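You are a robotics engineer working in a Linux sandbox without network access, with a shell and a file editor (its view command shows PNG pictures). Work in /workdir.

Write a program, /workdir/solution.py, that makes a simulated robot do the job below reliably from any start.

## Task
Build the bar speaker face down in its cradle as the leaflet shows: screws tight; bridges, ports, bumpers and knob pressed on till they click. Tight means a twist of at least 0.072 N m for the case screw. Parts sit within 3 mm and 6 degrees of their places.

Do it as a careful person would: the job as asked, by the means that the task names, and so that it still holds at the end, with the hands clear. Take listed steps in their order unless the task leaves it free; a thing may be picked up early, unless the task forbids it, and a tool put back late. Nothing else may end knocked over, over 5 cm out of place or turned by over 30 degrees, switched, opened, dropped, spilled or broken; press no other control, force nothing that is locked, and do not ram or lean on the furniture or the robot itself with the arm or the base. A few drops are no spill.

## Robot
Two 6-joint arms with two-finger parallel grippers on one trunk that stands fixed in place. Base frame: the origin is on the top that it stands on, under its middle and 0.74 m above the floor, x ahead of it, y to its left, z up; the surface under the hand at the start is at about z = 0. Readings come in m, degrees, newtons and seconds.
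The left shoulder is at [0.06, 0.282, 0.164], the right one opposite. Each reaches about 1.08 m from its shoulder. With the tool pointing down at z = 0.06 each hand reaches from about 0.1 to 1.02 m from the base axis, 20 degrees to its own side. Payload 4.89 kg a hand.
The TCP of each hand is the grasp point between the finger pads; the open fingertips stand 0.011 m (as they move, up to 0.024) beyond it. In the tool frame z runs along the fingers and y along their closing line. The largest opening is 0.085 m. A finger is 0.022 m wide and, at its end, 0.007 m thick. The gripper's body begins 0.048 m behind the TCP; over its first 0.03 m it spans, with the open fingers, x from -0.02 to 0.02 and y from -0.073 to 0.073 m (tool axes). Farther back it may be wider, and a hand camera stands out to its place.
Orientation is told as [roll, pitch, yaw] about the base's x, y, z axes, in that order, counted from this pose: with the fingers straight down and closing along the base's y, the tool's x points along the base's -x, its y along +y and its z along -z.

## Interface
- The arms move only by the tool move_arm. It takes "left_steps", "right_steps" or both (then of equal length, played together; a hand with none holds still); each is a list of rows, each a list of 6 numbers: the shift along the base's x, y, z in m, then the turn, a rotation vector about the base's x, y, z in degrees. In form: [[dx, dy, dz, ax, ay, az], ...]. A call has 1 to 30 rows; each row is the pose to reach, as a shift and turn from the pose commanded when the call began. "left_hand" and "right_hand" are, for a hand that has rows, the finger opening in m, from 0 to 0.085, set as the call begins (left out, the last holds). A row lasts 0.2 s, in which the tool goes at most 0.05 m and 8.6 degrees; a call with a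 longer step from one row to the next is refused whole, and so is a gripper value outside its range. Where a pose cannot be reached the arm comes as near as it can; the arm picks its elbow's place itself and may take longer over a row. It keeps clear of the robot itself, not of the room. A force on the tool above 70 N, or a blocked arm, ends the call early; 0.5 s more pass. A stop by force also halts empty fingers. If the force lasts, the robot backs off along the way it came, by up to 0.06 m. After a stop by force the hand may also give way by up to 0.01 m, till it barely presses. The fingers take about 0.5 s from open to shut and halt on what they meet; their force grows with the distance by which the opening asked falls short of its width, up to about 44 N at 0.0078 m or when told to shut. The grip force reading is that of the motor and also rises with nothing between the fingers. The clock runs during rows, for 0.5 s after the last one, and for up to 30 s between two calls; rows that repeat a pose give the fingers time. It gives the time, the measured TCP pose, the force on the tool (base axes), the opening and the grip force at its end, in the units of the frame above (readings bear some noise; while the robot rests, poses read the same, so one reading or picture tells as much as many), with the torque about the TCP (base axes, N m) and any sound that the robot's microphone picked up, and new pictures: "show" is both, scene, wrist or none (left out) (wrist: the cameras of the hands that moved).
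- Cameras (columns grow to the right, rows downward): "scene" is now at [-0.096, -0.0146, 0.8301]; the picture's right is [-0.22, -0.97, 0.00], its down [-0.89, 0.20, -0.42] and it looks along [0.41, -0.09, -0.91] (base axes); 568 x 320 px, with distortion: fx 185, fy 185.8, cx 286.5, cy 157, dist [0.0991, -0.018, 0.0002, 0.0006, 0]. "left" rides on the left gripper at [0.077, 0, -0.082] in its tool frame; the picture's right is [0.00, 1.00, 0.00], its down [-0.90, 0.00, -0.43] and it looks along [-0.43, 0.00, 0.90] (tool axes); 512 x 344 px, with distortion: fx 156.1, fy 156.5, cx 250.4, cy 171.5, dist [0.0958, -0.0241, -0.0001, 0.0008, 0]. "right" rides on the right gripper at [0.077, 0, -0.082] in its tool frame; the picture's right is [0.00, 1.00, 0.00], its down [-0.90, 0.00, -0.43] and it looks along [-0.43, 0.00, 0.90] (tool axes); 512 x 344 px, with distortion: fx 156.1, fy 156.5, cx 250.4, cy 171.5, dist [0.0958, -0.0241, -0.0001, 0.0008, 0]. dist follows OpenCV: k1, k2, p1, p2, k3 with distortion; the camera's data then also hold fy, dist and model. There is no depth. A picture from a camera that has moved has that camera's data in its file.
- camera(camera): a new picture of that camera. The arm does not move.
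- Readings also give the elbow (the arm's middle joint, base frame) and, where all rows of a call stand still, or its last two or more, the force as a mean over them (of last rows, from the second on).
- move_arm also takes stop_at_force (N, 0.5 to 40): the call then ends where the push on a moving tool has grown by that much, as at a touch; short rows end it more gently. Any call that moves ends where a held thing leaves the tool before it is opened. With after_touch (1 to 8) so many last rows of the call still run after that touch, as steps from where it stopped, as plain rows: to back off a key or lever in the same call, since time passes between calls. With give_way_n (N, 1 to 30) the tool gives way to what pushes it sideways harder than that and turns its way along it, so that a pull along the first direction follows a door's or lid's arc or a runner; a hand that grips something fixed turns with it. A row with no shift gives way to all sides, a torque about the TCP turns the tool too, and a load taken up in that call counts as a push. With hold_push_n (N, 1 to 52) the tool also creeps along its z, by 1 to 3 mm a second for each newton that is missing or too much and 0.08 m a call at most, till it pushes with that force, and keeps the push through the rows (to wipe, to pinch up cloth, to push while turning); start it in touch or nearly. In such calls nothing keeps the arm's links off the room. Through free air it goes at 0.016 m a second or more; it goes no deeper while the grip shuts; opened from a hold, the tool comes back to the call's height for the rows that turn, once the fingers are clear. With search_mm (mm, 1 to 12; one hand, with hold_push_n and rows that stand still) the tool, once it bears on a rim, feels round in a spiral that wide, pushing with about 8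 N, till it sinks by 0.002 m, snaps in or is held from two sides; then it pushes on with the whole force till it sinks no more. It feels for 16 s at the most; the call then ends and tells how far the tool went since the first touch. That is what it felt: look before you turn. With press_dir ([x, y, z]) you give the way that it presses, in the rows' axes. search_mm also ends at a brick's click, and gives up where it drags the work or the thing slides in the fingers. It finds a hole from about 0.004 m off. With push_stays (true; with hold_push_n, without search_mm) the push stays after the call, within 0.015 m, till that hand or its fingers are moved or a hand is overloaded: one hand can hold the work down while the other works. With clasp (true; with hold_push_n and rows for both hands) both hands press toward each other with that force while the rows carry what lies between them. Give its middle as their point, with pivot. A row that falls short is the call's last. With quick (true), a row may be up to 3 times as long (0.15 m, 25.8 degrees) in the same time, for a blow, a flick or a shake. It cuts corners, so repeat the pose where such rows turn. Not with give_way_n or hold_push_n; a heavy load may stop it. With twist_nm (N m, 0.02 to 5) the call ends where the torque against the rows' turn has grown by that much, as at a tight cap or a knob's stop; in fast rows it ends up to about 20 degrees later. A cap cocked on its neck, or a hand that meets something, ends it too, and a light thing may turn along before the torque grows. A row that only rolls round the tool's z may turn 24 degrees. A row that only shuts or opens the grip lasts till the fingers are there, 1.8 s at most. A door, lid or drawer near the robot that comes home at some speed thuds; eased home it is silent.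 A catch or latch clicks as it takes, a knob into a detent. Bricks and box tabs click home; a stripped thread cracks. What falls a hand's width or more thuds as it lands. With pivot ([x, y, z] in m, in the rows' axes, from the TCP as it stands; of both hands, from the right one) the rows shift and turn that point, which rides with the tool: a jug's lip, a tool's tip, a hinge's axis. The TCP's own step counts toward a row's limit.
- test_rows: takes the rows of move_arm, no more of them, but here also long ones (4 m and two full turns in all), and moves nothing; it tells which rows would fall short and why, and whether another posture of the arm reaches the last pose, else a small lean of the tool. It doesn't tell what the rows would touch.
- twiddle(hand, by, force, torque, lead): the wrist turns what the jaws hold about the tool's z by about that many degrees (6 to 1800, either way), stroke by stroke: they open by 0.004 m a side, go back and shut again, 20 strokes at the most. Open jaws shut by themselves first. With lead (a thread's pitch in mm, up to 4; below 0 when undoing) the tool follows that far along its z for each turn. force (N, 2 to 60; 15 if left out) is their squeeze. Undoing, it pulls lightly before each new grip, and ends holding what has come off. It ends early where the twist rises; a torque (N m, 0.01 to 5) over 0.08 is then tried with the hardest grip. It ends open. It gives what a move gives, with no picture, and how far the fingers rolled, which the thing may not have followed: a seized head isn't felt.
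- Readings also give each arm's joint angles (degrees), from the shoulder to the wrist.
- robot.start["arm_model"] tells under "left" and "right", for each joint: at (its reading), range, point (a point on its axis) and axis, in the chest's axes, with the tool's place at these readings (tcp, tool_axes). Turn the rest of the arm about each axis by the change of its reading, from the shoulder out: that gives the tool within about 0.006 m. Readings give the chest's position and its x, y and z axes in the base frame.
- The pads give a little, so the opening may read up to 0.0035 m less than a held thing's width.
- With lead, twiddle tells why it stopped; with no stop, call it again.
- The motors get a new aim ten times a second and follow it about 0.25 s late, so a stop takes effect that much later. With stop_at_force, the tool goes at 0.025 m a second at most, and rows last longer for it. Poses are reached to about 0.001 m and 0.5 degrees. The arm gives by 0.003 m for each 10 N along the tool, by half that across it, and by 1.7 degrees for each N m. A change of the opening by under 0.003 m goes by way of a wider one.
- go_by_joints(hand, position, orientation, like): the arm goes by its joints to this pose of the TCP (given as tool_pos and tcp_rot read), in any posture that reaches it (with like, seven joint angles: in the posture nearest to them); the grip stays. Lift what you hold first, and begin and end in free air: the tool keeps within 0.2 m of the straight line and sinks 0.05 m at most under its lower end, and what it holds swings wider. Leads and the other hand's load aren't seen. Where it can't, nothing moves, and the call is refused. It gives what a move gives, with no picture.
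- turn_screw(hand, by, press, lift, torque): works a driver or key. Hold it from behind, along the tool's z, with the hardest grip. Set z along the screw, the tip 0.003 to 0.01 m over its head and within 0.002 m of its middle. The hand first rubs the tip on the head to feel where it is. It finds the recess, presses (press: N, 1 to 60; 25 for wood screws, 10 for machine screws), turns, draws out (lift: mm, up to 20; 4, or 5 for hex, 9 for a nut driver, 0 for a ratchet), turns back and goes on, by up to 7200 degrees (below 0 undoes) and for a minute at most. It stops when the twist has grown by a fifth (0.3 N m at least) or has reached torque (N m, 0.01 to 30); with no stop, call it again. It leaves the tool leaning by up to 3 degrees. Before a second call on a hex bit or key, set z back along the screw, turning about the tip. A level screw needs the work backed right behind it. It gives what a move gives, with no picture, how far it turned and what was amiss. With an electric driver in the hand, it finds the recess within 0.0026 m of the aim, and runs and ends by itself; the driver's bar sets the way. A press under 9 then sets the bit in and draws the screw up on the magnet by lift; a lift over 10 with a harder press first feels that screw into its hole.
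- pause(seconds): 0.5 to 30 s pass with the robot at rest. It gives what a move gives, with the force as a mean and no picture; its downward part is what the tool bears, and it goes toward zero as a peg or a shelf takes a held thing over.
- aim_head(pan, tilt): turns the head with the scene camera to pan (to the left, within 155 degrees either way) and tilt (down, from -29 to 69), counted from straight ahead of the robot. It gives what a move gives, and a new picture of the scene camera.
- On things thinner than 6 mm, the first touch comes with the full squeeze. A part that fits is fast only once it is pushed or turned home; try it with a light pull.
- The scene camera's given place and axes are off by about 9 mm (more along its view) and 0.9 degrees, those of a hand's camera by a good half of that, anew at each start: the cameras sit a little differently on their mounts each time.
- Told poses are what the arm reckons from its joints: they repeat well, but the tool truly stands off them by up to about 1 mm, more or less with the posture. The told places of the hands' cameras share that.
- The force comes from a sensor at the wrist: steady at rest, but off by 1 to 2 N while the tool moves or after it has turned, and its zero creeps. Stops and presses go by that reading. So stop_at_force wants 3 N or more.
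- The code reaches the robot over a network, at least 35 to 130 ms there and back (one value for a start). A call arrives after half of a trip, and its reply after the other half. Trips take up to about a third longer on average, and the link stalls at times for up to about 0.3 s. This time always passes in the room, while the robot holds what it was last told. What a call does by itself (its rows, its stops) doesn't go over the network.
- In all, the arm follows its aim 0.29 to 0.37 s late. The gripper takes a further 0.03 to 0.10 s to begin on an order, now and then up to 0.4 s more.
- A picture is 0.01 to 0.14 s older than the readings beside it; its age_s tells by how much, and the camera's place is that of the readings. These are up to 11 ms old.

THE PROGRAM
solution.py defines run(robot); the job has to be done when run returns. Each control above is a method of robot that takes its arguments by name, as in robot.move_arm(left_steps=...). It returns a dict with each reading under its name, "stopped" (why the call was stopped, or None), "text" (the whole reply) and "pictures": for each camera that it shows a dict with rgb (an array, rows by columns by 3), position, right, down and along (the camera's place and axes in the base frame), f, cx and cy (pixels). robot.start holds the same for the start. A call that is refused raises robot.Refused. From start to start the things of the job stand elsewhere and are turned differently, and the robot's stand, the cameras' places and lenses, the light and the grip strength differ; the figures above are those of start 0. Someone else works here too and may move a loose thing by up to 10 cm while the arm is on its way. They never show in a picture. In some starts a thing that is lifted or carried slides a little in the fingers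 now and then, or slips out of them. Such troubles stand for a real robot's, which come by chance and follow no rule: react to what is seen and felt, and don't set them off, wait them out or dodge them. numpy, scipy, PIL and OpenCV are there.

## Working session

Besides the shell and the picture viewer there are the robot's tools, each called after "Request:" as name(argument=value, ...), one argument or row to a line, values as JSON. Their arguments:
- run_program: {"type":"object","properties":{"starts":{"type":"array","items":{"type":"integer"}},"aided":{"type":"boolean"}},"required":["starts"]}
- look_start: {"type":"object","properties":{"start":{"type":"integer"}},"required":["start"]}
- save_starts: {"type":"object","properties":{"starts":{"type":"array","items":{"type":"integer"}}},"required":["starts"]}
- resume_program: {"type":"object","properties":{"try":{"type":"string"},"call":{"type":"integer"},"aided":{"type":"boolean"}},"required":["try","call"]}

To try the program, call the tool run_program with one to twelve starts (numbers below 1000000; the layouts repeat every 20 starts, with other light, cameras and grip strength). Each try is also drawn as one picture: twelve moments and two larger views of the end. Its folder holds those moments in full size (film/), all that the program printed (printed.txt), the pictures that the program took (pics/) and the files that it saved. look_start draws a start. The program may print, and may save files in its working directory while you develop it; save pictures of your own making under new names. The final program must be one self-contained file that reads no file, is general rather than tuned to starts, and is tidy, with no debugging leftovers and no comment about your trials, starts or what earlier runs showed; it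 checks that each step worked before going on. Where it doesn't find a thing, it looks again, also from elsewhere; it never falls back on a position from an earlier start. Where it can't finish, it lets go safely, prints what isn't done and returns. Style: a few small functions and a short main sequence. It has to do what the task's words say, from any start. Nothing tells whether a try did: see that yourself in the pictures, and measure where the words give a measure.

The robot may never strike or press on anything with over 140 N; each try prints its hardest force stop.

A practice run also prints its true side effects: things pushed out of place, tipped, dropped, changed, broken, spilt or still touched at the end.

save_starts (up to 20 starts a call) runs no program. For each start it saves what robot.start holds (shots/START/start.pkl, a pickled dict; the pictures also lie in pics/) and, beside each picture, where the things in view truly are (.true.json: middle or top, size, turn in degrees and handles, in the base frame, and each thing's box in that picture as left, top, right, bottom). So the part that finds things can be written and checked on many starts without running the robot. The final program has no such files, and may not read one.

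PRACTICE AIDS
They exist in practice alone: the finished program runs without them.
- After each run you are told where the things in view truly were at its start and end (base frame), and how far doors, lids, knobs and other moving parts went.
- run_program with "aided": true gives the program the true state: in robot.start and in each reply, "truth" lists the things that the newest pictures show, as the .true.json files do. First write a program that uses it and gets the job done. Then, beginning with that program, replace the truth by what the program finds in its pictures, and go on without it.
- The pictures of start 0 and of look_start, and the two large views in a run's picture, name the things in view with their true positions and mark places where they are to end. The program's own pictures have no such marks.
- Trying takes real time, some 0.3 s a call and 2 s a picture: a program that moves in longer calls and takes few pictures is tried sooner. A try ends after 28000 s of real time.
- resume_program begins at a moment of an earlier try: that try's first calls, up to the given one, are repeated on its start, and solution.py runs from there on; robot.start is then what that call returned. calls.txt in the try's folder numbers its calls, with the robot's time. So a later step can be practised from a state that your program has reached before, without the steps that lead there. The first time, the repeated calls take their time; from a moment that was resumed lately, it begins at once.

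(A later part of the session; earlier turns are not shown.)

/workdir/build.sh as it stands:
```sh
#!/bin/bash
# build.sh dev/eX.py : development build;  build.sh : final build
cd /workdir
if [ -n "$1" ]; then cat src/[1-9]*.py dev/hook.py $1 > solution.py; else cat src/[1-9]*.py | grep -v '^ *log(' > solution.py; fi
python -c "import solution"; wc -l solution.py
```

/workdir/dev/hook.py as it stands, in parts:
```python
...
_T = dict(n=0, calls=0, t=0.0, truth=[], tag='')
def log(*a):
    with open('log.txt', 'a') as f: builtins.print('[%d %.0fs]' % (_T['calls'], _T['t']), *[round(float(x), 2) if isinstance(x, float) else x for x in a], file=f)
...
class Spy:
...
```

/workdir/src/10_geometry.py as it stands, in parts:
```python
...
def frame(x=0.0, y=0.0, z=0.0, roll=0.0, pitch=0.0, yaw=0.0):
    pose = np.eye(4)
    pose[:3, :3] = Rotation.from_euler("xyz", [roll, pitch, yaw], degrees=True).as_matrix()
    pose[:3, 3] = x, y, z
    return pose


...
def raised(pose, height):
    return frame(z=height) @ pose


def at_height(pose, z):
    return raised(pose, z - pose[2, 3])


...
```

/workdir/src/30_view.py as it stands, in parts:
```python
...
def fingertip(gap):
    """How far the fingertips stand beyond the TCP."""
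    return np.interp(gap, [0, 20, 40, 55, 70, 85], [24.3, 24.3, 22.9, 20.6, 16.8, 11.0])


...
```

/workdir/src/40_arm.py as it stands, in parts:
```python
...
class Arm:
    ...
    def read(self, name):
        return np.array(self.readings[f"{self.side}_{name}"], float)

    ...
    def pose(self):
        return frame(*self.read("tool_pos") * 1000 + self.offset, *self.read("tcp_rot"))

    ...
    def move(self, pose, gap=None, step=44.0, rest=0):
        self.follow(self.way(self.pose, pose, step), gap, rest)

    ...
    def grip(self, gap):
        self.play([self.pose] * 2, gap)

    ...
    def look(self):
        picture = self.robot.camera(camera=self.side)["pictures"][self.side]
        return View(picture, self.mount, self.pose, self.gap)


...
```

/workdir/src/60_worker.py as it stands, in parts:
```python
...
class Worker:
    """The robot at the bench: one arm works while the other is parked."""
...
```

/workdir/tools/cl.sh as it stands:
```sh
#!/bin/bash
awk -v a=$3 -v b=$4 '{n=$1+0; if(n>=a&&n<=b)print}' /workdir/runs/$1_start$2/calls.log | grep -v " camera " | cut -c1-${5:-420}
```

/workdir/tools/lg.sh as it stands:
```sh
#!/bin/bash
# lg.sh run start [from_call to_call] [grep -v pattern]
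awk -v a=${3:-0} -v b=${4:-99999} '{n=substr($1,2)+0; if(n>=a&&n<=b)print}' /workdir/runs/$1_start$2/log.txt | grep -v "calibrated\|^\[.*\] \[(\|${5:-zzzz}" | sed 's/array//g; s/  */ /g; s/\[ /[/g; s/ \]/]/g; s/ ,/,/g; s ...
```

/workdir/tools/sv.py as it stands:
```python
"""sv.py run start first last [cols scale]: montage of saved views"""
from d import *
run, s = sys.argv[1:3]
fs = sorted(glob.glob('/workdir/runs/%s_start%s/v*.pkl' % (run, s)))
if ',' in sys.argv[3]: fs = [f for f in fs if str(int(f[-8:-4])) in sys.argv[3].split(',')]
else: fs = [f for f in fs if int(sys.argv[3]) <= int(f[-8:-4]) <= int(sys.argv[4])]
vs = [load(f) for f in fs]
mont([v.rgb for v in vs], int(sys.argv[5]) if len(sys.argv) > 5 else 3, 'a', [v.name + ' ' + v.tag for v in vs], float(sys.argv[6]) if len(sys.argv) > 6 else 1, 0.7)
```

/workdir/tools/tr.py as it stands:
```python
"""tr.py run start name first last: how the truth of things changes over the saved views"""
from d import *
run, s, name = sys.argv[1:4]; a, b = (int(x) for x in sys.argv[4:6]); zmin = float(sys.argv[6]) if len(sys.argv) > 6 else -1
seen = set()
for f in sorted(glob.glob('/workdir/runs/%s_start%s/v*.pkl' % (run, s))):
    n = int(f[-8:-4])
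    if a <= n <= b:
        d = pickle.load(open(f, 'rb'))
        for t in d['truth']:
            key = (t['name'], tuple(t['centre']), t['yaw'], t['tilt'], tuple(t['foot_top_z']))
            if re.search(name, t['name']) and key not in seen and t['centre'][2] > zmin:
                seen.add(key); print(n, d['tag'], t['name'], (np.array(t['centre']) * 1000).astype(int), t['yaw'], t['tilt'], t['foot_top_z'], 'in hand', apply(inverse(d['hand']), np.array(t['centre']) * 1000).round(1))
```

```bash
cd /workdir; tools/lg.sh 014 13 120 137 | cut -c1-100; sed -n '133,136p' runs/014_start13/calls.txt | cut -c1-150; cat > dev/e13.py <<'E'

def run(robot):
    worker = Worker(Spy(robot)); arm = worker.arm = worker.arms[1]
    arm.move(frame(289, 82, 110, yaw=-90), 40); arm.look()
    t = next(t for t in _T['truth'] if 'housing' in t['name']); log(t['centre'], t['yaw'])
    H = frame(t['centre'][0] * 1000, t['centre'][1] * 1000, 12, yaw=-90)
    for x in (-112, -30):
      for z in (22, 18, 14, 10, 6):
        out = []
        for gap in (50, 54, 58, 62, 66, 70):
            p = H @ frame(x, 0, z + fingertip(gap))
            arm.move(p, 40, rest=1); arm.grip(gap); arm.grip(gap); f0 = arm.read('wrist_force')[2]
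            arm.move(raised(p, 5), rest=2); f1 = arm.read('wrist_force')[2]; arm.look()
            t = next(t for t in _T['truth'] if 'housing' in t['name'])
            out.append((gap, round(f1 - f0, 1), t['foot_top_z'][1]))
            arm.move(p); arm.grip(40)
            if t['foot_top_z'][1] > 0.057: break
        log(x, z, out)
      arm.move(at_height(arm.pose, 110)); arm.move(H @ frame(-30, 0, 98))
E
./build.sh dev/e13.py
```

```text
[121 165s] gripped 2.8 19.9
[122 165s] in hand ([0.2 -0.1 -0.1 0.1 -0.1] 0.98 55)
[125 167s] at seat ([0.3 0.1 -0.8 0.1 0.] 0.93 55) 2.8 -90.0
[127 174s] touch [-0.19 -0.36 -0.1] 0
[133 184s] top -0.3 0
[134 184s] ===== install mesh disc
[136 189s] hold mesh disc [379. 228.] left cost 2.5 [-0. -11.] True
[137 189s] seen mesh disc [-0.01 -0.22 -0.01] sup 1.00 48
133 183.6 s move_arm
134 184.5 s move_arm
135 185.1 s test_rows
136 188.6 s move_arm
1401 solution.py
```

Request:
resume_program(
  try="014_start13",
  call=134,
  aided=true,
)

```text
start 13: the program ran to its end; ended at 526 s after 328 calls; force stops 0; side effects: none; picture: runs/015_start13/film.png
truly, at the start (base frame, m): front housing middle [0.44, -0.03, 0.022], turned -90.0 degrees; steel mesh disc middle [0.378, 0.229, 0.003], turned 87.0 degrees; bar driver middle [0.273, 0.226, 0.012], turned -125.0 degrees; steel mesh disc middle [0.23, 0.479, 0.003], turned 24.0 degrees; bar driver middle [0.128, 0.276, 0.012], turned -100.0 degrees; blue cell pack middle [0.409, 0.446, 0.01], turned -28.0 degrees; sound board middle [0.387, 0.343, 0.024], turned 158.0 degrees; rear shell middle [0.439, -0.326, 0.019], turned 4.0 degrees; driver bridge middle [0.456, 0.247, 0.004], turned -96.0 degrees; driver bridge middle [0.635, 0.358, 0.004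], turned -155.0 degrees; case screw middle [0.352, -0.532, 0.01], turned 173.0 degrees; case screw middle [0.218, -0.517, 0.01], turned 37.0 degrees; bass port middle [0.065, 0.087, 0.011], turned -43.0 degrees; rubber bumper middle [0.576, 0.229, 0.006], turned -107.0 degrees; bass port middle [0.253, 0.371, 0.011], turned 173.0 degrees; rubber bumper middle [0.543, 0.297, 0.006], turned 124.0 degrees
truly, at the end (base frame, m): front housing middle [0.289, -0.03, 0.034], turned -90.0 degrees; steel mesh disc middle [0.378, 0.229, 0.003], turned 87.0 degrees; bar driver middle [0.273, 0.226, 0.012], turned -125.0 degrees; steel mesh disc middle [0.23, 0.479, 0.003], turned 24.0 degrees; bar driver middle [0.128, 0.276, 0.012], turned -100.0 degrees; blue cell pack middle [0.409, 0.446, 0.01], turned -28.0 degrees; sound board middle [0.387, 0.343, 0.024], turned 158.0 degrees; rear shell middle [0.439, -0.326, 0.019], turned 4.0 degrees; driver bridge middle [0.456, 0.247, 0.004], turned -96.0 degrees; bass port middle [0.065, 0.087, 0.011], turned -43.0 degrees; bass port middle [0.253, 0.371, 0.011], turned 173.0 degrees; leaflet middle [0.629, -0.03, 0.133], turned -90.0 degrees; medium coil middle [0.28, -0.925, 0.011], turned -90.0 degrees; large coil middle [0.28, -1.0, 0.014], turned -90.0 degrees; screw block middle [0.24, -0.435, 0.009], turned -90.0 degrees
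```

```bash
cd /workdir; tools/lg.sh 015 13
```

```text
[2 186s] [0.289 -0.03 0.034] -90.0
[44 230s] -112 22 [(50 -0.2 0.055) (54 -0.1 0.055) (58 -0.2 0.055) (62 -0.4 0.055) (66 -0.4 0.055) (70 -0.8 0.055)]
[86 274s] -112 18 [(50 -0.3 0.055) (54 0.1 0.055) (58 -0.4 0.055) (62 -0.4 0.055) (66 -0.3 0.055) (70 -1.5 0.06)]
[121 311s] -112 14 [(50 -0.3 0.055) (54 -0.3 0.055) (58 -0.9 0.055) (62 0.0 0.055) (66 -0.3 0.063)]
[142 333s] -112 10 [(50 -0.2 0.055) (54 0.2 0.055) (58 -0.3 0.062)]
[163 354s] -112 6 [(50 -0.5 0.055) (54 -0.2 0.055) (58 -2.6 0.06)]
[207 400s] -30 22 [(50 -0.4 0.055) (54 -0.2 0.055) (58 -0.2 0.055) (62 -0.2 0.055) (66 -0.1 0.055) (70 -0.6 0.055)]
[249 444s] -30 18 [(50 -0.8 0.055) (54 0.1 0.055) (58 0.0 0.055) (62 0.0 0.055) (66 -0.2 0.055) (70 -0.2 0.055)]
[284 480s] -30 14 [(50 -0.4 0.055) (54 0.1 0.055) (58 -0.5 0.055) (62 -0.2 0.055) (66 -0.1 0.068)]
[305 503s] -30 10 [(50 -0.1 0.055) (54 -0.7 0.055) (58 -1.5 0.061)]
[326 524s] -30 6 [(50 -0.2 0.055) (54 0.0 0.055) (58 -1.8 0.064)]
```

```bash
cd /workdir; tools/lg.sh 014 2 150 999 "seen\|gripped\|=====\|in hand\|at seat" | cut -c1-110 | head -20;  tools/lg.sh 014 7 125 999 "gripped\|=====\|in hand\|at seat" | cut -c1-110 | head -24; grep "fall short" runs/014_start2/calls.log | sed -n '30,32p' | cut -c1-220
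```

```text
[155 216s] TROUBLE the mesh disc is not where it was
[216 243s] hold mesh disc [90. 297.] right cost 28.1 [-18. 94.] False
[223 249s] TROUBLE the mesh disc is not where it was
[224 250s] survey for mesh disc right
[254 274s] survey for mesh disc left
[351 339s] hold mesh disc [90. 297.] right cost 28.1 [-18. 92.] False
[358 344s] TROUBLE the mesh disc is not where it was
[359 345s] survey for mesh disc right
[389 370s] survey for mesh disc left
[486 432s] hold mesh disc [89. 297.] right cost 28.1 [-18. 90.] False
[493 437s] TROUBLE the mesh disc is not where it was
[494 438s] survey for mesh disc right
[524 463s] survey for mesh disc left
[621 528s] hold mesh disc [90. 297.] right cost 28.1 [-18. 90.] False
[628 533s] TROUBLE the mesh disc is not where it was
[629 534s] survey for mesh disc right
[659 559s] survey for mesh disc left
[756 625s] hold mesh disc [90. 297.] right cost 28.1 [-18. 90.] False
[763 630s] TROUBLE the mesh disc is not where it was
[126 180s] touch [-0.37 -0.21 -0.3] 0
[132 190s] top 0.0 0
[139 209s] hold mesh disc [316. 401.] right cost 6.9 [-0. 111.] True
[140 209s] seen mesh disc [-0.26 0.23 -0.01] sup 0.90 48
[142 210s] seen mesh disc [0.26 -0.44 -0.] sup 1.00 48
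[149 220s] TROUBLE the right arm stopped: stopped in row 7 (right hand): the held thing left the tool; the com
[149 220s] LOST mesh disc [302.6 311.3 125.4] 46.4
[164 246s] hold mesh disc [293. 504.] left cost 26.2 [20. 64.] False
[165 246s] seen mesh disc [1.92 1.22 -0.01] sup 1.00 48
[167 248s] seen mesh disc [-0.47 0.18 -0.01] sup 1.00 48
[174 257s] TROUBLE the left arm stopped: stopped in row 3 (left hand): the held thing left the tool; the comma
[174 257s] LOST mesh disc [293.69 504.37 53.6] 44.3
[185 269s] hold mesh disc [301. 501.] left cost 26.2 [20. 56.] False
[186 269s] seen mesh disc [0.12 -0.15 -0.01] sup 1.00 48
[188 270s] seen mesh disc [-0.43 0.2 -0.01] sup 1.00 48
[195 280s] TROUBLE the left arm stopped: stopped in row 8 (left hand): the held thing left the tool; the comma
[195 280s] LOST mesh disc [351.29 387.97 125.8] 46.1
[210 306s] hold mesh disc [317. 401.] right cost 6.8 [-0. 110.] True
[211 306s] seen mesh disc [-0.54 0.26 -0.01] sup 1.00 48
[213 307s] seen mesh disc [0.14 -0.44 -0.01] sup 1.00 48
[221 318s] host [-0.12 -0.71 -0.43] 0.87 52
[223 323s] touch [-0.05 0.26 0.7] 0
[230 334s] top -4.0 0
[231 335s] TROUBLE the mesh disc does not sit in its place
190 229.6 r test_rows can_follow<travel {'steps': 22} right hand would fall short: row 20,21,22 (row 20: the arm would meet the other arm; short by 0.057 m and 0.0 degrees; no clear posture reaches the last pose from her
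191 229.6 r test_rows can_follow<travel {'steps': 21} right hand would fall short: row 19,20,21 (row 19: the arm would meet the other arm; short by 0.057 m and 0.0 degrees; no clear posture reaches the last pose from her
192 229.6 r test_rows can_follow<travel {'steps': 22} right hand would fall short: row 20,21,22 (row 20: the arm would meet the other arm; short by 0.057 m and 0.0 degrees; no clear posture reaches the last pose from her
```

```bash
cd /workdir; tools/cl.sh 014 7 143 150 230;  tools/cl.sh 014 7 170 174 230; tools/cl.sh 014 7 191 195 230; tools/cl.sh 014 7 215 220 200; cd tools; python tr.py 014 7 "mesh" 139 235; python sv.py 014 7 147,172,193,218 0 4 0.75
```

```text
143 211.7 r  grip<pick_up {'steps': 2, 'hand': 0.069} [0.3165,0.4007,0.0679]|[0.1,-0.1,110.8]|F[-1.0,-0.2,4.1]|mean force: [-1.2,-0.13,4.14]|M[-0.01,-0.1,-0.05]|gap0.0691|G0.0
144 214.2 r  touch<pick_up {'steps': 9, 'stop_at_force': 4} [0.3166,0.4001,0.0285]|[0.1,-0.1,110.8]|F[0.6,-0.8,-0.1]|M[0.11,0.08,0.01]|gap0.0691|G0.1
145 215.4 r  touch<pick_up {'steps': 2, 'stop_at_force': 4} [0.3164,0.4011,0.0225]|[0.1,-0.1,110.2]|F[-0.5,-0.2,0.0]|M[0.02,-0.07,0.0]|gap0.0691|G0.0
146 217.5 r  grip<pick_up {'steps': 2, 'hand': 0.046} [0.3165,0.4011,0.0226]|[-0.2,0.3,110.2]|F[-0.4,0.5,0.3]|mean force: [-0.44,0.2,0.24]|M[-0.07,-0.07,0.01]|gap0.0547|G42.1
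148 217.5 r test_rows can_follow<travel {'steps': 9} every row is in reach
149 219.9 r  travel<carry {'steps': 9} [0.3026,0.3113,0.1254]|[-0.1,-0.4,99.6]|F[-0.8,0.1,0.4]|M[0.02,-0.12,-0.01]|gap0.0464|G0.0|stopped in row 7 (right hand): the held thing left the tool; the commanded pose is now the measured 
150 221.1 r  grip<recover {'steps': 2, 'hand': 0.055} [0.3028,0.3132,0.1256]|[-0.1,-0.4,99.8]|F[-0.3,-0.3,0.0]|mean force: [-0.36,-0.22,-0.13]|M[0.06,-0.05,0.0]|gap0.0554|G0.1
170 253.0 l  touch<pick_up {'steps': 3, 'stop_at_force': 4} [0.294,0.5037,0.0246]|[0.0,20.0,64.5]|F[-0.2,0.0,0.1]|M[-0.01,-0.02,0.02]|gap0.0691|G0.1
171 255.3 l  grip<pick_up {'steps': 2, 'hand': 0.046} [0.294,0.5039,0.0249]|[-0.1,20.0,64.5]|F[-0.3,-0.1,0.1]|mean force: [-0.08,0.1,0.53]|M[-0.01,-0.04,0.01]|gap0.0551|G42.0
173 255.3 l test_rows can_follow<travel {'steps': 15} every row is in reach
174 256.8 l  travel<carry {'steps': 15} [0.2942,0.5041,0.0536]|[-0.3,19.8,64.5]|F[-0.3,0.8,-0.2]|M[-0.09,-0.03,0.03]|gap0.0443|G0.1|stopped in row 3 (left hand): the held thing left the tool; the commanded pose is now the measured
191 275.9 l  touch<pick_up {'steps': 3, 'stop_at_force': 4} [0.3005,0.4993,0.0249]|[-0.2,20.3,55.6]|F[0.2,-0.2,0.1]|M[0.03,0.03,0.0]|gap0.0688|G0.1
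192 277.2 l  grip<pick_up {'steps': 2, 'hand': 0.046} [0.3005,0.4994,0.0252]|[-0.1,20.2,55.6]|F[0.1,0.0,1.0]|mean force: [0.09,0.0,0.99]|M[-0.01,0.02,0.02]|gap0.0551|G34.8
194 277.2 l test_rows can_follow<travel {'steps': 13} every row is in reach
195 279.7 l  travel<carry {'steps': 13} [0.3518,0.3877,0.1258]|[0.5,20.0,32.1]|F[-0.6,1.5,0.0]|M[-0.11,-0.07,0.06]|gap0.0461|G0.0|stopped in row 8 (left hand): the held thing left the tool; the commanded pose is now the measured o
215 311.4 r  touch<pick_up {'steps': 9, 'stop_at_force': 4} [0.3169,0.4013,0.0283]|[-0.1,0.0,109.6]|F[0.4,0.1,0.6]|M[0.01,0.05,0.0]|gap0.0691|G0.0
216 312.6 r  touch<pick_up {'steps': 2, 'stop_at_force': 4} [0.3172,0.4004,0.0228]|[-0.1,0.0,109.6]|F[-0.4,-0.4,0.3]|M[0.05,-0.06,0.01]|gap0.0691|G0.0
217 314.6 r  grip<pick_up {'steps': 2, 'hand': 0.046} [0.317,0.4015,0.0239]|[0.1,0.0,109.6]|F[-0.5,-1.2,2.5]|mean force: [-0.62,-1.04,2.25]|M[0.11,-0.16,-0.02]|gap0.054|G41.3
219 314.6 r test_rows can_follow<travel {'steps': 9} every row is in reach
220 317.5 r  travel<carry {'steps': 9} [0.2891,0.2319,0.0821]|[0.0,0.2,89.8]|F[-0.8,-0.1,-1.1]|M[0.02,-0.12,0.01]|gap0.0536|G41.0
140 look_again steel mesh disc [317 401   3] 162.0 0 [0.0, 0.006] in hand [  -0.3   -1.2 -122.2]
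140 look_again steel mesh disc [295 505   3] -60.0 0 [0.0, 0.006] in hand [ 104.8  -17.5 -122.4]
147 pick_up steel mesh disc [317 401   3] 161.0 0 [0.0, 0.006] in hand [ -0.2  -0.4 -19.6]
154 look_from steel mesh disc [318 401   3] 157.0 0 [0.0, 0.006] in hand [ 154.2 -136.5 -155.4]
179 look_from steel mesh disc [302 501   3] -62.0 0 [0.0, 0.006] in hand [  53.3   38.4 -118.4]
193 pick_up steel mesh disc [301 501   3] -62.0 0 [0.0, 0.006] in hand [  9.2  -0.  -20.3]
200 look_from steel mesh disc [300 501   3] -62.0 0 [0.0, 0.006] in hand [ -15.   142.3 -148. ]
218 pick_up steel mesh disc [318 401   4] 156.0 1 [0.0, 0.008] in hand [ -0.8  -0.8 -19.9]
221 bring steel mesh disc [290 232  61] 136.0 1 [0.058, 0.065] in hand [  0.2  -0.9 -21.1]
```

```bash
cd /workdir; cat > dev/e14.py <<'E'

def run(robot):
    worker = Worker(Spy(robot)); arm = worker.arm = worker.arms[0]
    def tr(name, xy):
        arm.look()
        ts = [t for t in _T['truth'] if name in t['name']]
        t = min(ts, key=lambda t: np.hypot(t['centre'][0] * 1000 - xy[0], t['centre'][1] * 1000 - xy[1]))
        return np.array(t['centre']) * 1000, t['tilt']
    xy = (317, 401)
    for tip, squeeze in [(2, 9), (2, 3), (0.7, 9), (0.7, 3), (2, 5), (0.7, 5)] * 2:
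        arm.move(frame(*xy, 80, yaw=110), 80); xy = tr('mesh', xy)[0][:2]
        p = frame(*xy, tip + fingertip(55), yaw=110)
        arm.move(p, 69, step=15, rest=1); arm.grip(55 - squeeze); arm.grip(55 - squeeze)
        out = [round(arm.pose[2, 3] - fingertip(55), 1), float(arm.read('grasp_force')), round(arm.gap, 1)]
        try:
            for q in (raised(p, 100), frame(0, -150) @ raised(p, 100), raised(p, 100), raised(p, 6)):
                arm.move(q, rest=3); c, tl = tr('mesh', q[:2, 3]); out.append((round(arm.gap, 1), round(c[2] - arm.pose[2, 3], 1), tl))
        except Trouble: out.append(('LOST', arm.pose[2, 3].round()))
        arm.grip(69); arm.move(at_height(arm.pose, 100))
        log(tip, squeeze, out)
E
./build.sh dev/e14.py
```

```text
1402 solution.py
```

Request:
resume_program(
  try="014_start7",
  call=139,
  aided=true,
)

```text
start 7: the program ran to its end; ended at 409 s after 163 calls; force stops 0; side effects: none; picture: runs/016_start7/film.png
truly, at the start (base frame, m): front housing middle [0.45, 0.078, 0.022], turned -84.0 degrees; steel mesh disc middle [0.317, 0.401, 0.003], turned 162.0 degrees; bar driver middle [0.097, 0.162, 0.012], turned 17.0 degrees; steel mesh disc middle [0.295, 0.505, 0.003], turned -60.0 degrees; bar driver middle [0.219, 0.399, 0.012], turned -35.0 degrees; blue cell pack middle [0.459, 0.618, 0.01], turned 33.0 degrees; sound board middle [0.506, 0.528, 0.024], turned -113.0 degrees; rear shell middle [0.37, -0.17, 0.019], turned 0.0 degrees; driver bridge middle [0.455, 0.323, 0.004], turned -160.0 degrees; driver bridge middle [0.208, 0.654, 0.004], turned 139.0 degrees; case screw middle [0.342, -0.4, 0.01], turned 168.0 degrees; bass port middle [0.556, 0.387, 0.011], turned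 27.0 degrees; rubber bumper middle [0.413, 0.396, 0.006], turned 42.0 degrees; bass port middle [0.372, 0.325, 0.011], turned 174.0 degrees; rubber bumper middle [0.209, 0.51, 0.006], turned -147.0 degrees; ribbed knob middle [0.558, 0.456, 0.008], turned -138.0 degrees
truly, at the end (base frame, m): front housing middle [0.29, 0.12, 0.034], turned -90.0 degrees; steel mesh disc middle [0.33, 0.376, 0.003], turned 155.0 degrees; bar driver middle [0.097, 0.162, 0.012], turned 17.0 degrees; steel mesh disc middle [0.295, 0.505, 0.003], turned -60.0 degrees; bar driver middle [0.219, 0.399, 0.012], turned -35.0 degrees; blue cell pack middle [0.459, 0.618, 0.01], turned 33.0 degrees; sound board middle [0.506, 0.528, 0.024], turned -113.0 degrees; driver bridge middle [0.455, 0.323, 0.004], turned -160.0 degrees; driver bridge middle [0.208, 0.654, 0.004], turned 139.0 degrees; bass port middle [0.556, 0.387, 0.011], turned 27.0 degrees; rubber bumper middle [0.413, 0.396, 0.006], turned 42.0 degrees; bass port middle [0.372, 0.325, 0.011], turned 174.0 degrees; rubber bumper middle [0.209, 0.51, 0.006], turned -147.0 degrees; ribbed knob middle [0.558, 0.456, 0.008], turned -138.0 degrees; leaflet middle [0.629, 0.12, 0.133], turned -90.0 degrees
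```

```bash
cd /workdir; tools/lg.sh 016 7
```

```text
[8 219s] 2 9 [2.0 42.1 54.7 ('LOST' 122.0)]
[23 237s] 2 3 [1.2 4.5 53.6 (53.6 -18.6 0) (53.6 -18.4 1) (53.6 -19.0 0) (53.6 -18.9 0)]
[38 256s] 0.7 9 [0.7 41.8 53.6 (53.6 -17.6 0) (53.6 -18.6 0) (53.6 -18.5 0) (53.6 -18.5 0)]
[53 274s] 0.7 3 [0.8 5.0 53.6 (53.6 -17.8 0) (53.6 -18.6 0) (53.6 -18.4 1) (53.6 -18.2 0)]
[68 293s] 2 5 [2.1 16.8 53.6 (53.6 -19.5 1) (53.6 -19.5 0) (53.6 -19.5 0) (53.6 -19.0 0)]
[83 311s] 0.7 5 [1.0 17.3 53.6 (53.6 -18.8 0) (53.6 -18.7 0) (53.6 -18.9 0) (53.6 -18.3 0)]
[91 322s] 2 9 [3.6 41.7 53.6 ('LOST' 121.0)]
[106 339s] 2 3 [1.8 5.9 53.6 (53.6 -19.6 1) (53.6 -19.3 0) (53.6 -19.6 0) (53.6 -18.9 0)]
[121 358s] 0.7 9 [1.0 41.6 53.6 (53.6 -18.6 0) (53.6 -18.6 0) (53.6 -18.3 0) (53.6 -18.5 0)]
[133 373s] 0.7 3 [1.1 7.6 53.6 (53.6 -18.3 0) (53.6 -18.3 0) ('LOST' 122.0)]
[148 391s] 2 5 [2.3 20.6 53.6 (53.6 -19.3 0) (53.6 -19.9 0) (53.6 -19.4 0) (53.6 -19.9 0)]
[163 409s] 0.7 5 [0.9 17.3 53.6 (53.6 -18.2 1) (53.6 -18.7 0) (53.6 -18.1 0) (53.6 -18.5 0)]
```

```bash
cd /workdir && cat build.sh && wc -l src/* && cat src/10_geometry.py src/20_kinds.py
```

```text
#!/bin/bash
# build.sh dev/eX.py : development build;  build.sh : final build
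cd /workdir
if [ -n "$1" ]; then cat src/[1-9]*.py dev/hook.py $1 > solution.py; else cat src/[1-9]*.py | grep -v '^ *log(' > solution.py; fi
python -c "import solution"; wc -l solution.py
  179 src/10_geometry.py
  118 src/20_kinds.py
  180 src/30_view.py
  171 src/35_find.py
  151 src/40_arm.py
   56 src/50_bench.py
  154 src/60_worker.py
  152 src/70_handling.py
  142 src/80_build.py
   39 src/90_main.py
 1342 total
"""Builds the bar speaker in its cradle, in the order of the leaflet.

Lengths are in mm, angles in degrees, and poses are 4 x 4 matrices in the base frame.
"""
import itertools
import re
from collections import namedtuple
from dataclasses import dataclass, field
from functools import cached_property

import cv2
import numpy as np
from scipy.ndimage import gaussian_filter1d
from scipy.spatial.distance import cdist
from scipy.spatial.transform import Rotation

cv2.setNumThreads(1)


class Trouble(Exception):
    """A step did not work out."""


# ---------------------------------------------------------------- geometry

def frame(x=0.0, y=0.0, z=0.0, roll=0.0, pitch=0.0, yaw=0.0):
    pose = np.eye(4)
    pose[:3, :3] = Rotation.from_euler("xyz", [roll, pitch, yaw], degrees=True).as_matrix()
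    pose[:3, 3] = x, y, z
    return pose


def angles(pose):
    """Roll, pitch and yaw."""
    return np.degrees([np.arctan2(pose[2, 1], pose[2, 2]), -np.arcsin(np.clip(pose[2, 0], -1, 1)),
                       np.arctan2(pose[1, 0], pose[0, 0])])


def tilt(pose):
    return np.degrees(np.arccos(np.clip(pose[2, 2], -1, 1)))


def wrap(angle, period=360):
    return (angle + period / 2) % period - period / 2


def raised(pose, height):
    return frame(z=height) @ pose


def at_height(pose, z):
    return raised(pose, z - pose[2, 3])


def turned(pose, yaw):
    """Turned about the upright through its origin."""
    return frame(*pose[:3, 3], yaw=yaw) @ frame(*-pose[:3, 3]) @ pose


def apply(pose, points):
    return np.asarray(points, float) @ pose[:3, :3].T + pose[:3, 3]


def apart(a, b):
    """Level distance between two poses."""
    return np.linalg.norm(a[:2, 3] - b[:2, 3])


def unit(vectors):
    return vectors / (np.linalg.norm(vectors, axis=-1, keepdims=True) + 1e-12)


inverse = np.linalg.inv

# An upright box, or a cylinder of diameter `length` where there is no width.
Solid = namedtuple("Solid", "x y bottom top length width", defaults=[None])


def grown(s, by):
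    return Solid(s.x, s.y, s.bottom - by, s.top + by, s.length + 2 * by, s.width and s.width + 2 * by)


def distance(solids, points):
    """Roughly how far the points are from the nearest solid; below zero inside it."""
    nearest = np.full(points.shape[:-1], np.inf)
    for s in solids:
        x, y, z = points[..., 0] - s.x, points[..., 1] - s.y, points[..., 2]
        if s.width is None:
            side = np.hypot(x, y) - s.length / 2
        else:
            side = np.maximum(abs(x) - s.length / 2, abs(y) - s.width / 2)
        nearest = np.minimum(nearest, np.maximum(side, np.maximum(s.bottom - z, z - s.top)))
    return nearest


def balls(points):
    """Balls are rows of x, y, z and radius."""
    return np.c_[points, np.zeros(len(points))]


def gap_between(a, b):
    """The least gap between two sets of balls."""
    return np.min(cdist(a[:, :3], b[:, :3]) - a[:, 3:] - b[:, 3])


def pierced(solids, points, eye, behind=False):
    """Whether a solid lies on the way from each point to the eye, or also behind the point."""
    rays = eye - points + 1e-9
    hit = np.zeros(len(points), bool)
    for s in solids:
        origins = points - (s.x, s.y, (s.bottom + s.top) / 2)
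        half = np.array([s.length, s.width or s.length, s.top - s.bottom]) / 2
        low, high = (-half - origins) / rays, (half - origins) / rays
        enter, leave = np.minimum(low, high).max(1), np.maximum(low, high).min(1)
        if s.width is None:
            square = np.sum(rays[:, :2] ** 2, 1)
            middle = -np.sum(origins[:, :2] * rays[:, :2], 1) / square
            chord = np.sqrt(np.maximum(middle ** 2 - (np.sum(origins[:, :2] ** 2, 1) - half[0] ** 2) / square, 0))
            enter, leave = np.maximum(enter, middle - chord), np.minimum(leave, middle + chord)
        hit |= (leave > enter) & (enter < 1) & (behind | (leave > 0))
    return hit


# Edges are rows of a point and its tangent.

def line(a, b):
    a, b = np.array(a, float), np.array(b, float)
    count = int(2 * np.sqrt(np.linalg.norm(b - a))) + 1
    return np.c_[a + (np.arange(count)[:, None] + 0.5) / count * (b - a), np.tile(unit(b - a), (count, 1))]


def ring(x, y, z, diameter):
    a = np.linspace(0, 2 * np.pi, int(np.clip(diameter, 10, 24)) * 2, endpoint=False)
    return np.c_[x + diameter / 2 * np.cos(a), y + diameter / 2 * np.sin(a), z + 0 * a, -np.sin(a), np.cos(a), 0 * a]


def corners(x, y, length, width):
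    return [(x + i * length / 2, y + j * width / 2) for i, j in ((-1, -1), (1, -1), (1, 1), (-1, 1))]


def rectangle(x, y, z, length, width):
    points = [(*corner, z) for corner in corners(x, y, length, width)]
    return [line(points[i - 1], points[i]) for i in range(4)]


def edges_of(s, eye):
    """The edges of a solid, for a cylinder with the two sides that bound it as the eye sees it."""
    if s.width is None:
        centre = np.array([s.x, s.y])
        toward = eye[:2] - centre
        spread = np.arccos(min(1, s.length / 2 / (np.linalg.norm(toward) + 1e-9)))
        feet = [centre + s.length / 2 * np.array([np.cos(a), np.sin(a)])
                for a in np.arctan2(toward[1], toward[0]) + np.array([-spread, spread])]
        level = [ring(s.x, s.y, z, s.length) for z in (s.bottom, s.top)]
    else:
        feet = corners(s.x, s.y, s.length, s.width)
        level = rectangle(s.x, s.y, s.bottom, s.length, s.width) + rectangle(s.x, s.y, s.top, s.length, s.width)
    return level + [line((*foot, s.bottom), (*foot, s.top)) for foot in feet]


def skeleton(solids):
    """Points along the edges of the solids."""
    return np.vstack([edge[:, :3] for s in solids for edge in edges_of(s, np.array([1e4, 0, 0]))])


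def normals(edges, eye):
    """Across the edges and across the line of sight."""
    return unit(np.cross(edges[:, 3:], eye - edges[:, :3]))


def silhouette(solids, eye):
    """Points on the outline that the eye sees, and their outward normals."""
    edges = np.vstack([edge for s in solids for edge in edges_of(s, eye)])
    edges = edges[abs(np.sum(edges[:, 3:] * unit(eye - edges[:, :3]), 1)) < 0.95]
    points, across = edges[:, :3], normals(edges, eye)
    inner, outer = (pierced(solids, points + side * 0.1 * across, eye, behind=True) for side in (-1, 1))
    return points[inner != outer], (across * np.where(inner, 1, -1)[:, None])[inner != outer]


# ---------------------------------------------------------------- the things
# Each has its origin under its middle and stands as it is built in.

MAT, GREEN, ORANGE, BLUE, WOOD, DARK, GREY, HIDDEN = range(8)

# Where the fingertips go, the hand's yaw, the width between the pads, and whether the part can be built in from it.
Grip = namedtuple("Grip", "x y tip yaw width final", defaults=[True])


@dataclass(eq=False)
class Kind:
    name: str
    body: list
    outline: list = ()      # solids whose silhouette shows well
    marks: list = ()        # other edges that show well
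    vague: list = ()        # solids around whatever spoils those edges
    spots: tuple = ()       # points that differ in colour from a second set; on a green thing they are greener
    colours: tuple = (GREY,)
    shade: float = 0.3      # how much brightness counts against hue at its edges
    period: int = 0         # the turn after which it looks the same; 0 if it is round
    grips: list = ()

    @cached_property
    def points(self):
        return skeleton(self.body)


@dataclass(eq=False)
class Thing:
    kind: Kind
    pose: np.ndarray


def gap_to(things, points):
    """How far each of the points is from the nearest of the things."""
    gaps = [distance(t.kind.body, apply(inverse(t.pose), points)) for t in things]
    return np.min(gaps, 0) if gaps else np.full(np.shape(points)[:-1], np.inf)


def rings(places, z, diameter):
    return [ring(x, y, z, diameter) for x, y in places]


def dots(edges):
    return np.vstack(edges)[:, :3]


def cell_ribs(*rows):
    return dots([line((a, side * y, 6.5), (b, side * y, 6.5))
                 for a, b in ((-51, -47), (-13, -6)) for y in rows for side in (-1, 1)])


DRIVER_PLACES = [(-112, 0), (112, 0)]
SCREW_PLACES = corners(0, 0, 320.8, 70.4)
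PORT_PLACES = [(-78, 25), (78, 25)]
BUMPER_PLACES = [(-123, 0), (123, 0)]
KNOB_PLACE = (48, -12)

CRADLE_PLATE = Solid(0, 0, 0, 11.3, 379, 124)
CRADLE_FITTINGS = [Solid(x, y, 11, 35, 44, 15) for x, y in corners(0, 0, 240, 106)] + [
    s for side in (-1, 1) for s in (Solid(178 * side, 0, 11, 35, 15, 44), Solid(202 * side, 0, 0, 9, 26, 28))]
CRADLE = Kind("cradle", [CRADLE_PLATE] + CRADLE_FITTINGS, [CRADLE_PLATE], vague=CRADLE_FITTINGS, period=180)

LEAFLET = Kind("leaflet", [Solid(0, 0.15 * z, z - 11, z + 11, 420, 193 - 0.72 * z) for z in range(0, 265, 22)],
               marks=[line((-210, -96.5, 1), (210, -96.5, 1))] + [line((x, -96, 0), (x, 39, 265)) for x in (-210, 210)],
               period=360)

POSTS = [Solid(x, y, 0, 43, 11) for x, y in SCREW_PLACES] + [Solid(x, 0, 0, 39, 8) for x in (-152, -72, 72, 152)]
WALLS = [s for side in (-1, 1) for s in (Solid(0, 43.7 * side, 0, 23.4, 340, 2.6), Solid(168.7 * side, 0, 0, 23.4, 2.6, 90))]
HOUSING = Kind("front housing", [Solid(0, 0, 0, 1.2, 340, 90)] + WALLS + POSTS,
               [Solid(0, 0, 0.4, 23.4, 339.7, 90)], rings(DRIVER_PLACES, 1, 47.1),
               vague=[grown(s, 1) for s in POSTS], spots=(cell_ribs(20.4), cell_ribs(12, 28)), period=360,
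               grips=[Grip(0, y, 8, yaw, 2.7) for y in (-43.7, 43.7) for yaw in (0, 180)])

SHELL_BOX, HUMP = Solid(0, 0, 0.4, 22.3, 339.8, 89.7), Solid(-16, 0, 22, 38, 57, 40)
SHELL = Kind("rear shell", [SHELL_BOX, HUMP], [SHELL_BOX],
             rings(PORT_PLACES, 22.1, 18.8) + rings([KNOB_PLACE], 22.1, 10.2) + rings(SCREW_PLACES, 22.1, 5.1),
             vague=[HUMP], spots=(dots(rings(PORT_PLACES, 22, 10)), dots(rings(PORT_PLACES, 22, 30))), period=360,
             grips=[Grip(-5, 0, 24.5, yaw, 40) for yaw in (0, 180)])

MESH = Kind("mesh disc", [Solid(0, 0, 0, 6, 55)], marks=[ring(0, 0, 6, 55.4)], grips=[Grip(0, 0, 2, 0, 55)])

DRIVER = Kind("driver", [Solid(0, 0, 0, 6, 55), Solid(0, 0, 6, 22, 36), Solid(0, 0, 22, 24, 33.9)],
              marks=[ring(0, 0, 24, 33.9), ring(0, 0, 6, 55)],
              spots=(dots([ring(0, 0, 18.5, 36.5)]), dots([ring(0, 0, 24, 20)])), grips=[Grip(0, 0, 14, 0, 36)])

BRIDGE = Kind("bridge", [Solid(0, 0, 0, 8, 94, 16)], marks=rectangle(0, 0, 8, 94, 16.1) + rings([(-40, 0), (40, 0)], 8, 5),
              period=180, grips=[Grip(0, 0, 2, 0, 16)])

BOARD_FITTINGS = [Solid(-11, 6, 1, 17.6, 18, 20), Solid(10, -12, 1, 14, 14, 14), Solid(10, -12, 14, 48, 6)]
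BOARD = Kind("sound board", [Solid(0, 0, 0, 1.6, 48, 58)] + BOARD_FITTINGS,
             marks=rectangle(0, 0, 1.6, 48, 58) + [ring(10, -12, 48, 6)], vague=[grown(s, 1.5) for s in BOARD_FITTINGS[:2]],
             spots=(dots([ring(10, -12, 14, 11)]), dots([ring(-11, 6, 17.6, 10)])), colours=(GREEN,), period=360,
             grips=[Grip(-13, 6, 6, yaw, 20) for yaw in (0, 180)] + [Grip(10, -12, 24, yaw, 6, False) for yaw in range(0, 360, 20)])

CELL = Kind("cell pack", [Solid(0, 0, 0, 19, 65, 37)], [Solid(0, 0, 5, 15.4, 63.4, 36)],
            vague=[Solid(x, y, 0, 19, 8) for x, y in corners(0, 0, 63, 36)], colours=(BLUE,), period=180,
            grips=[Grip(0, 0, 5, 0, 37)])

SCREW = Kind("screw", [Solid(0, 0, 0, 16, 4), Solid(0, 0, 16, 20, 8.6)], marks=[ring(0, 0, 19.8, 8.2)], shade=0.1,
             grips=[Grip(0, 0, 9, 0, 9)])

BUMPER_BODY = [Solid(0, 0, 0, 6, 18.4), Solid(0, 0, 6, 11, 19.2), Solid(0, 0, 11, 12, 17)]
BUMPER = Kind("bumper", BUMPER_BODY, BUMPER_BODY, colours=(ORANGE,), grips=[Grip(0, 0, 3, 0, 20)])

PORT_BODY = [Solid(0, 0, 0, 14, 17), Solid(0, 0, 14, 22, 26.3)]
PORT = Kind("port", PORT_BODY, PORT_BODY, [ring(0, 0, 22, 13.8)], colours=(DARK, GREY),
            spots=(dots([ring(0, 0, 22, 9)]), dots([ring(0, 0, 22, 20)])), grips=[Grip(0, 0, 15.5, 0, 27)])

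KNOB = Kind("knob", [Solid(0, 0, 0, 14, 26), Solid(0, 0, 14, 15, 24.2)], marks=[ring(0, 0, 14.8, 24.2)],
            grips=[Grip(0, 0, 4, 0, 26)])

MAST = [Solid(-5, 0, 0, 85, 96), Solid(-20, 0, 85, 105, 190, 58), Solid(-30, 0, 100, 800, 100, 60)]

HALVES = [HOUSING, SHELL]
SMALL_PARTS = [MESH, DRIVER, BRIDGE, BOARD, CELL, BUMPER, PORT, KNOB]
```

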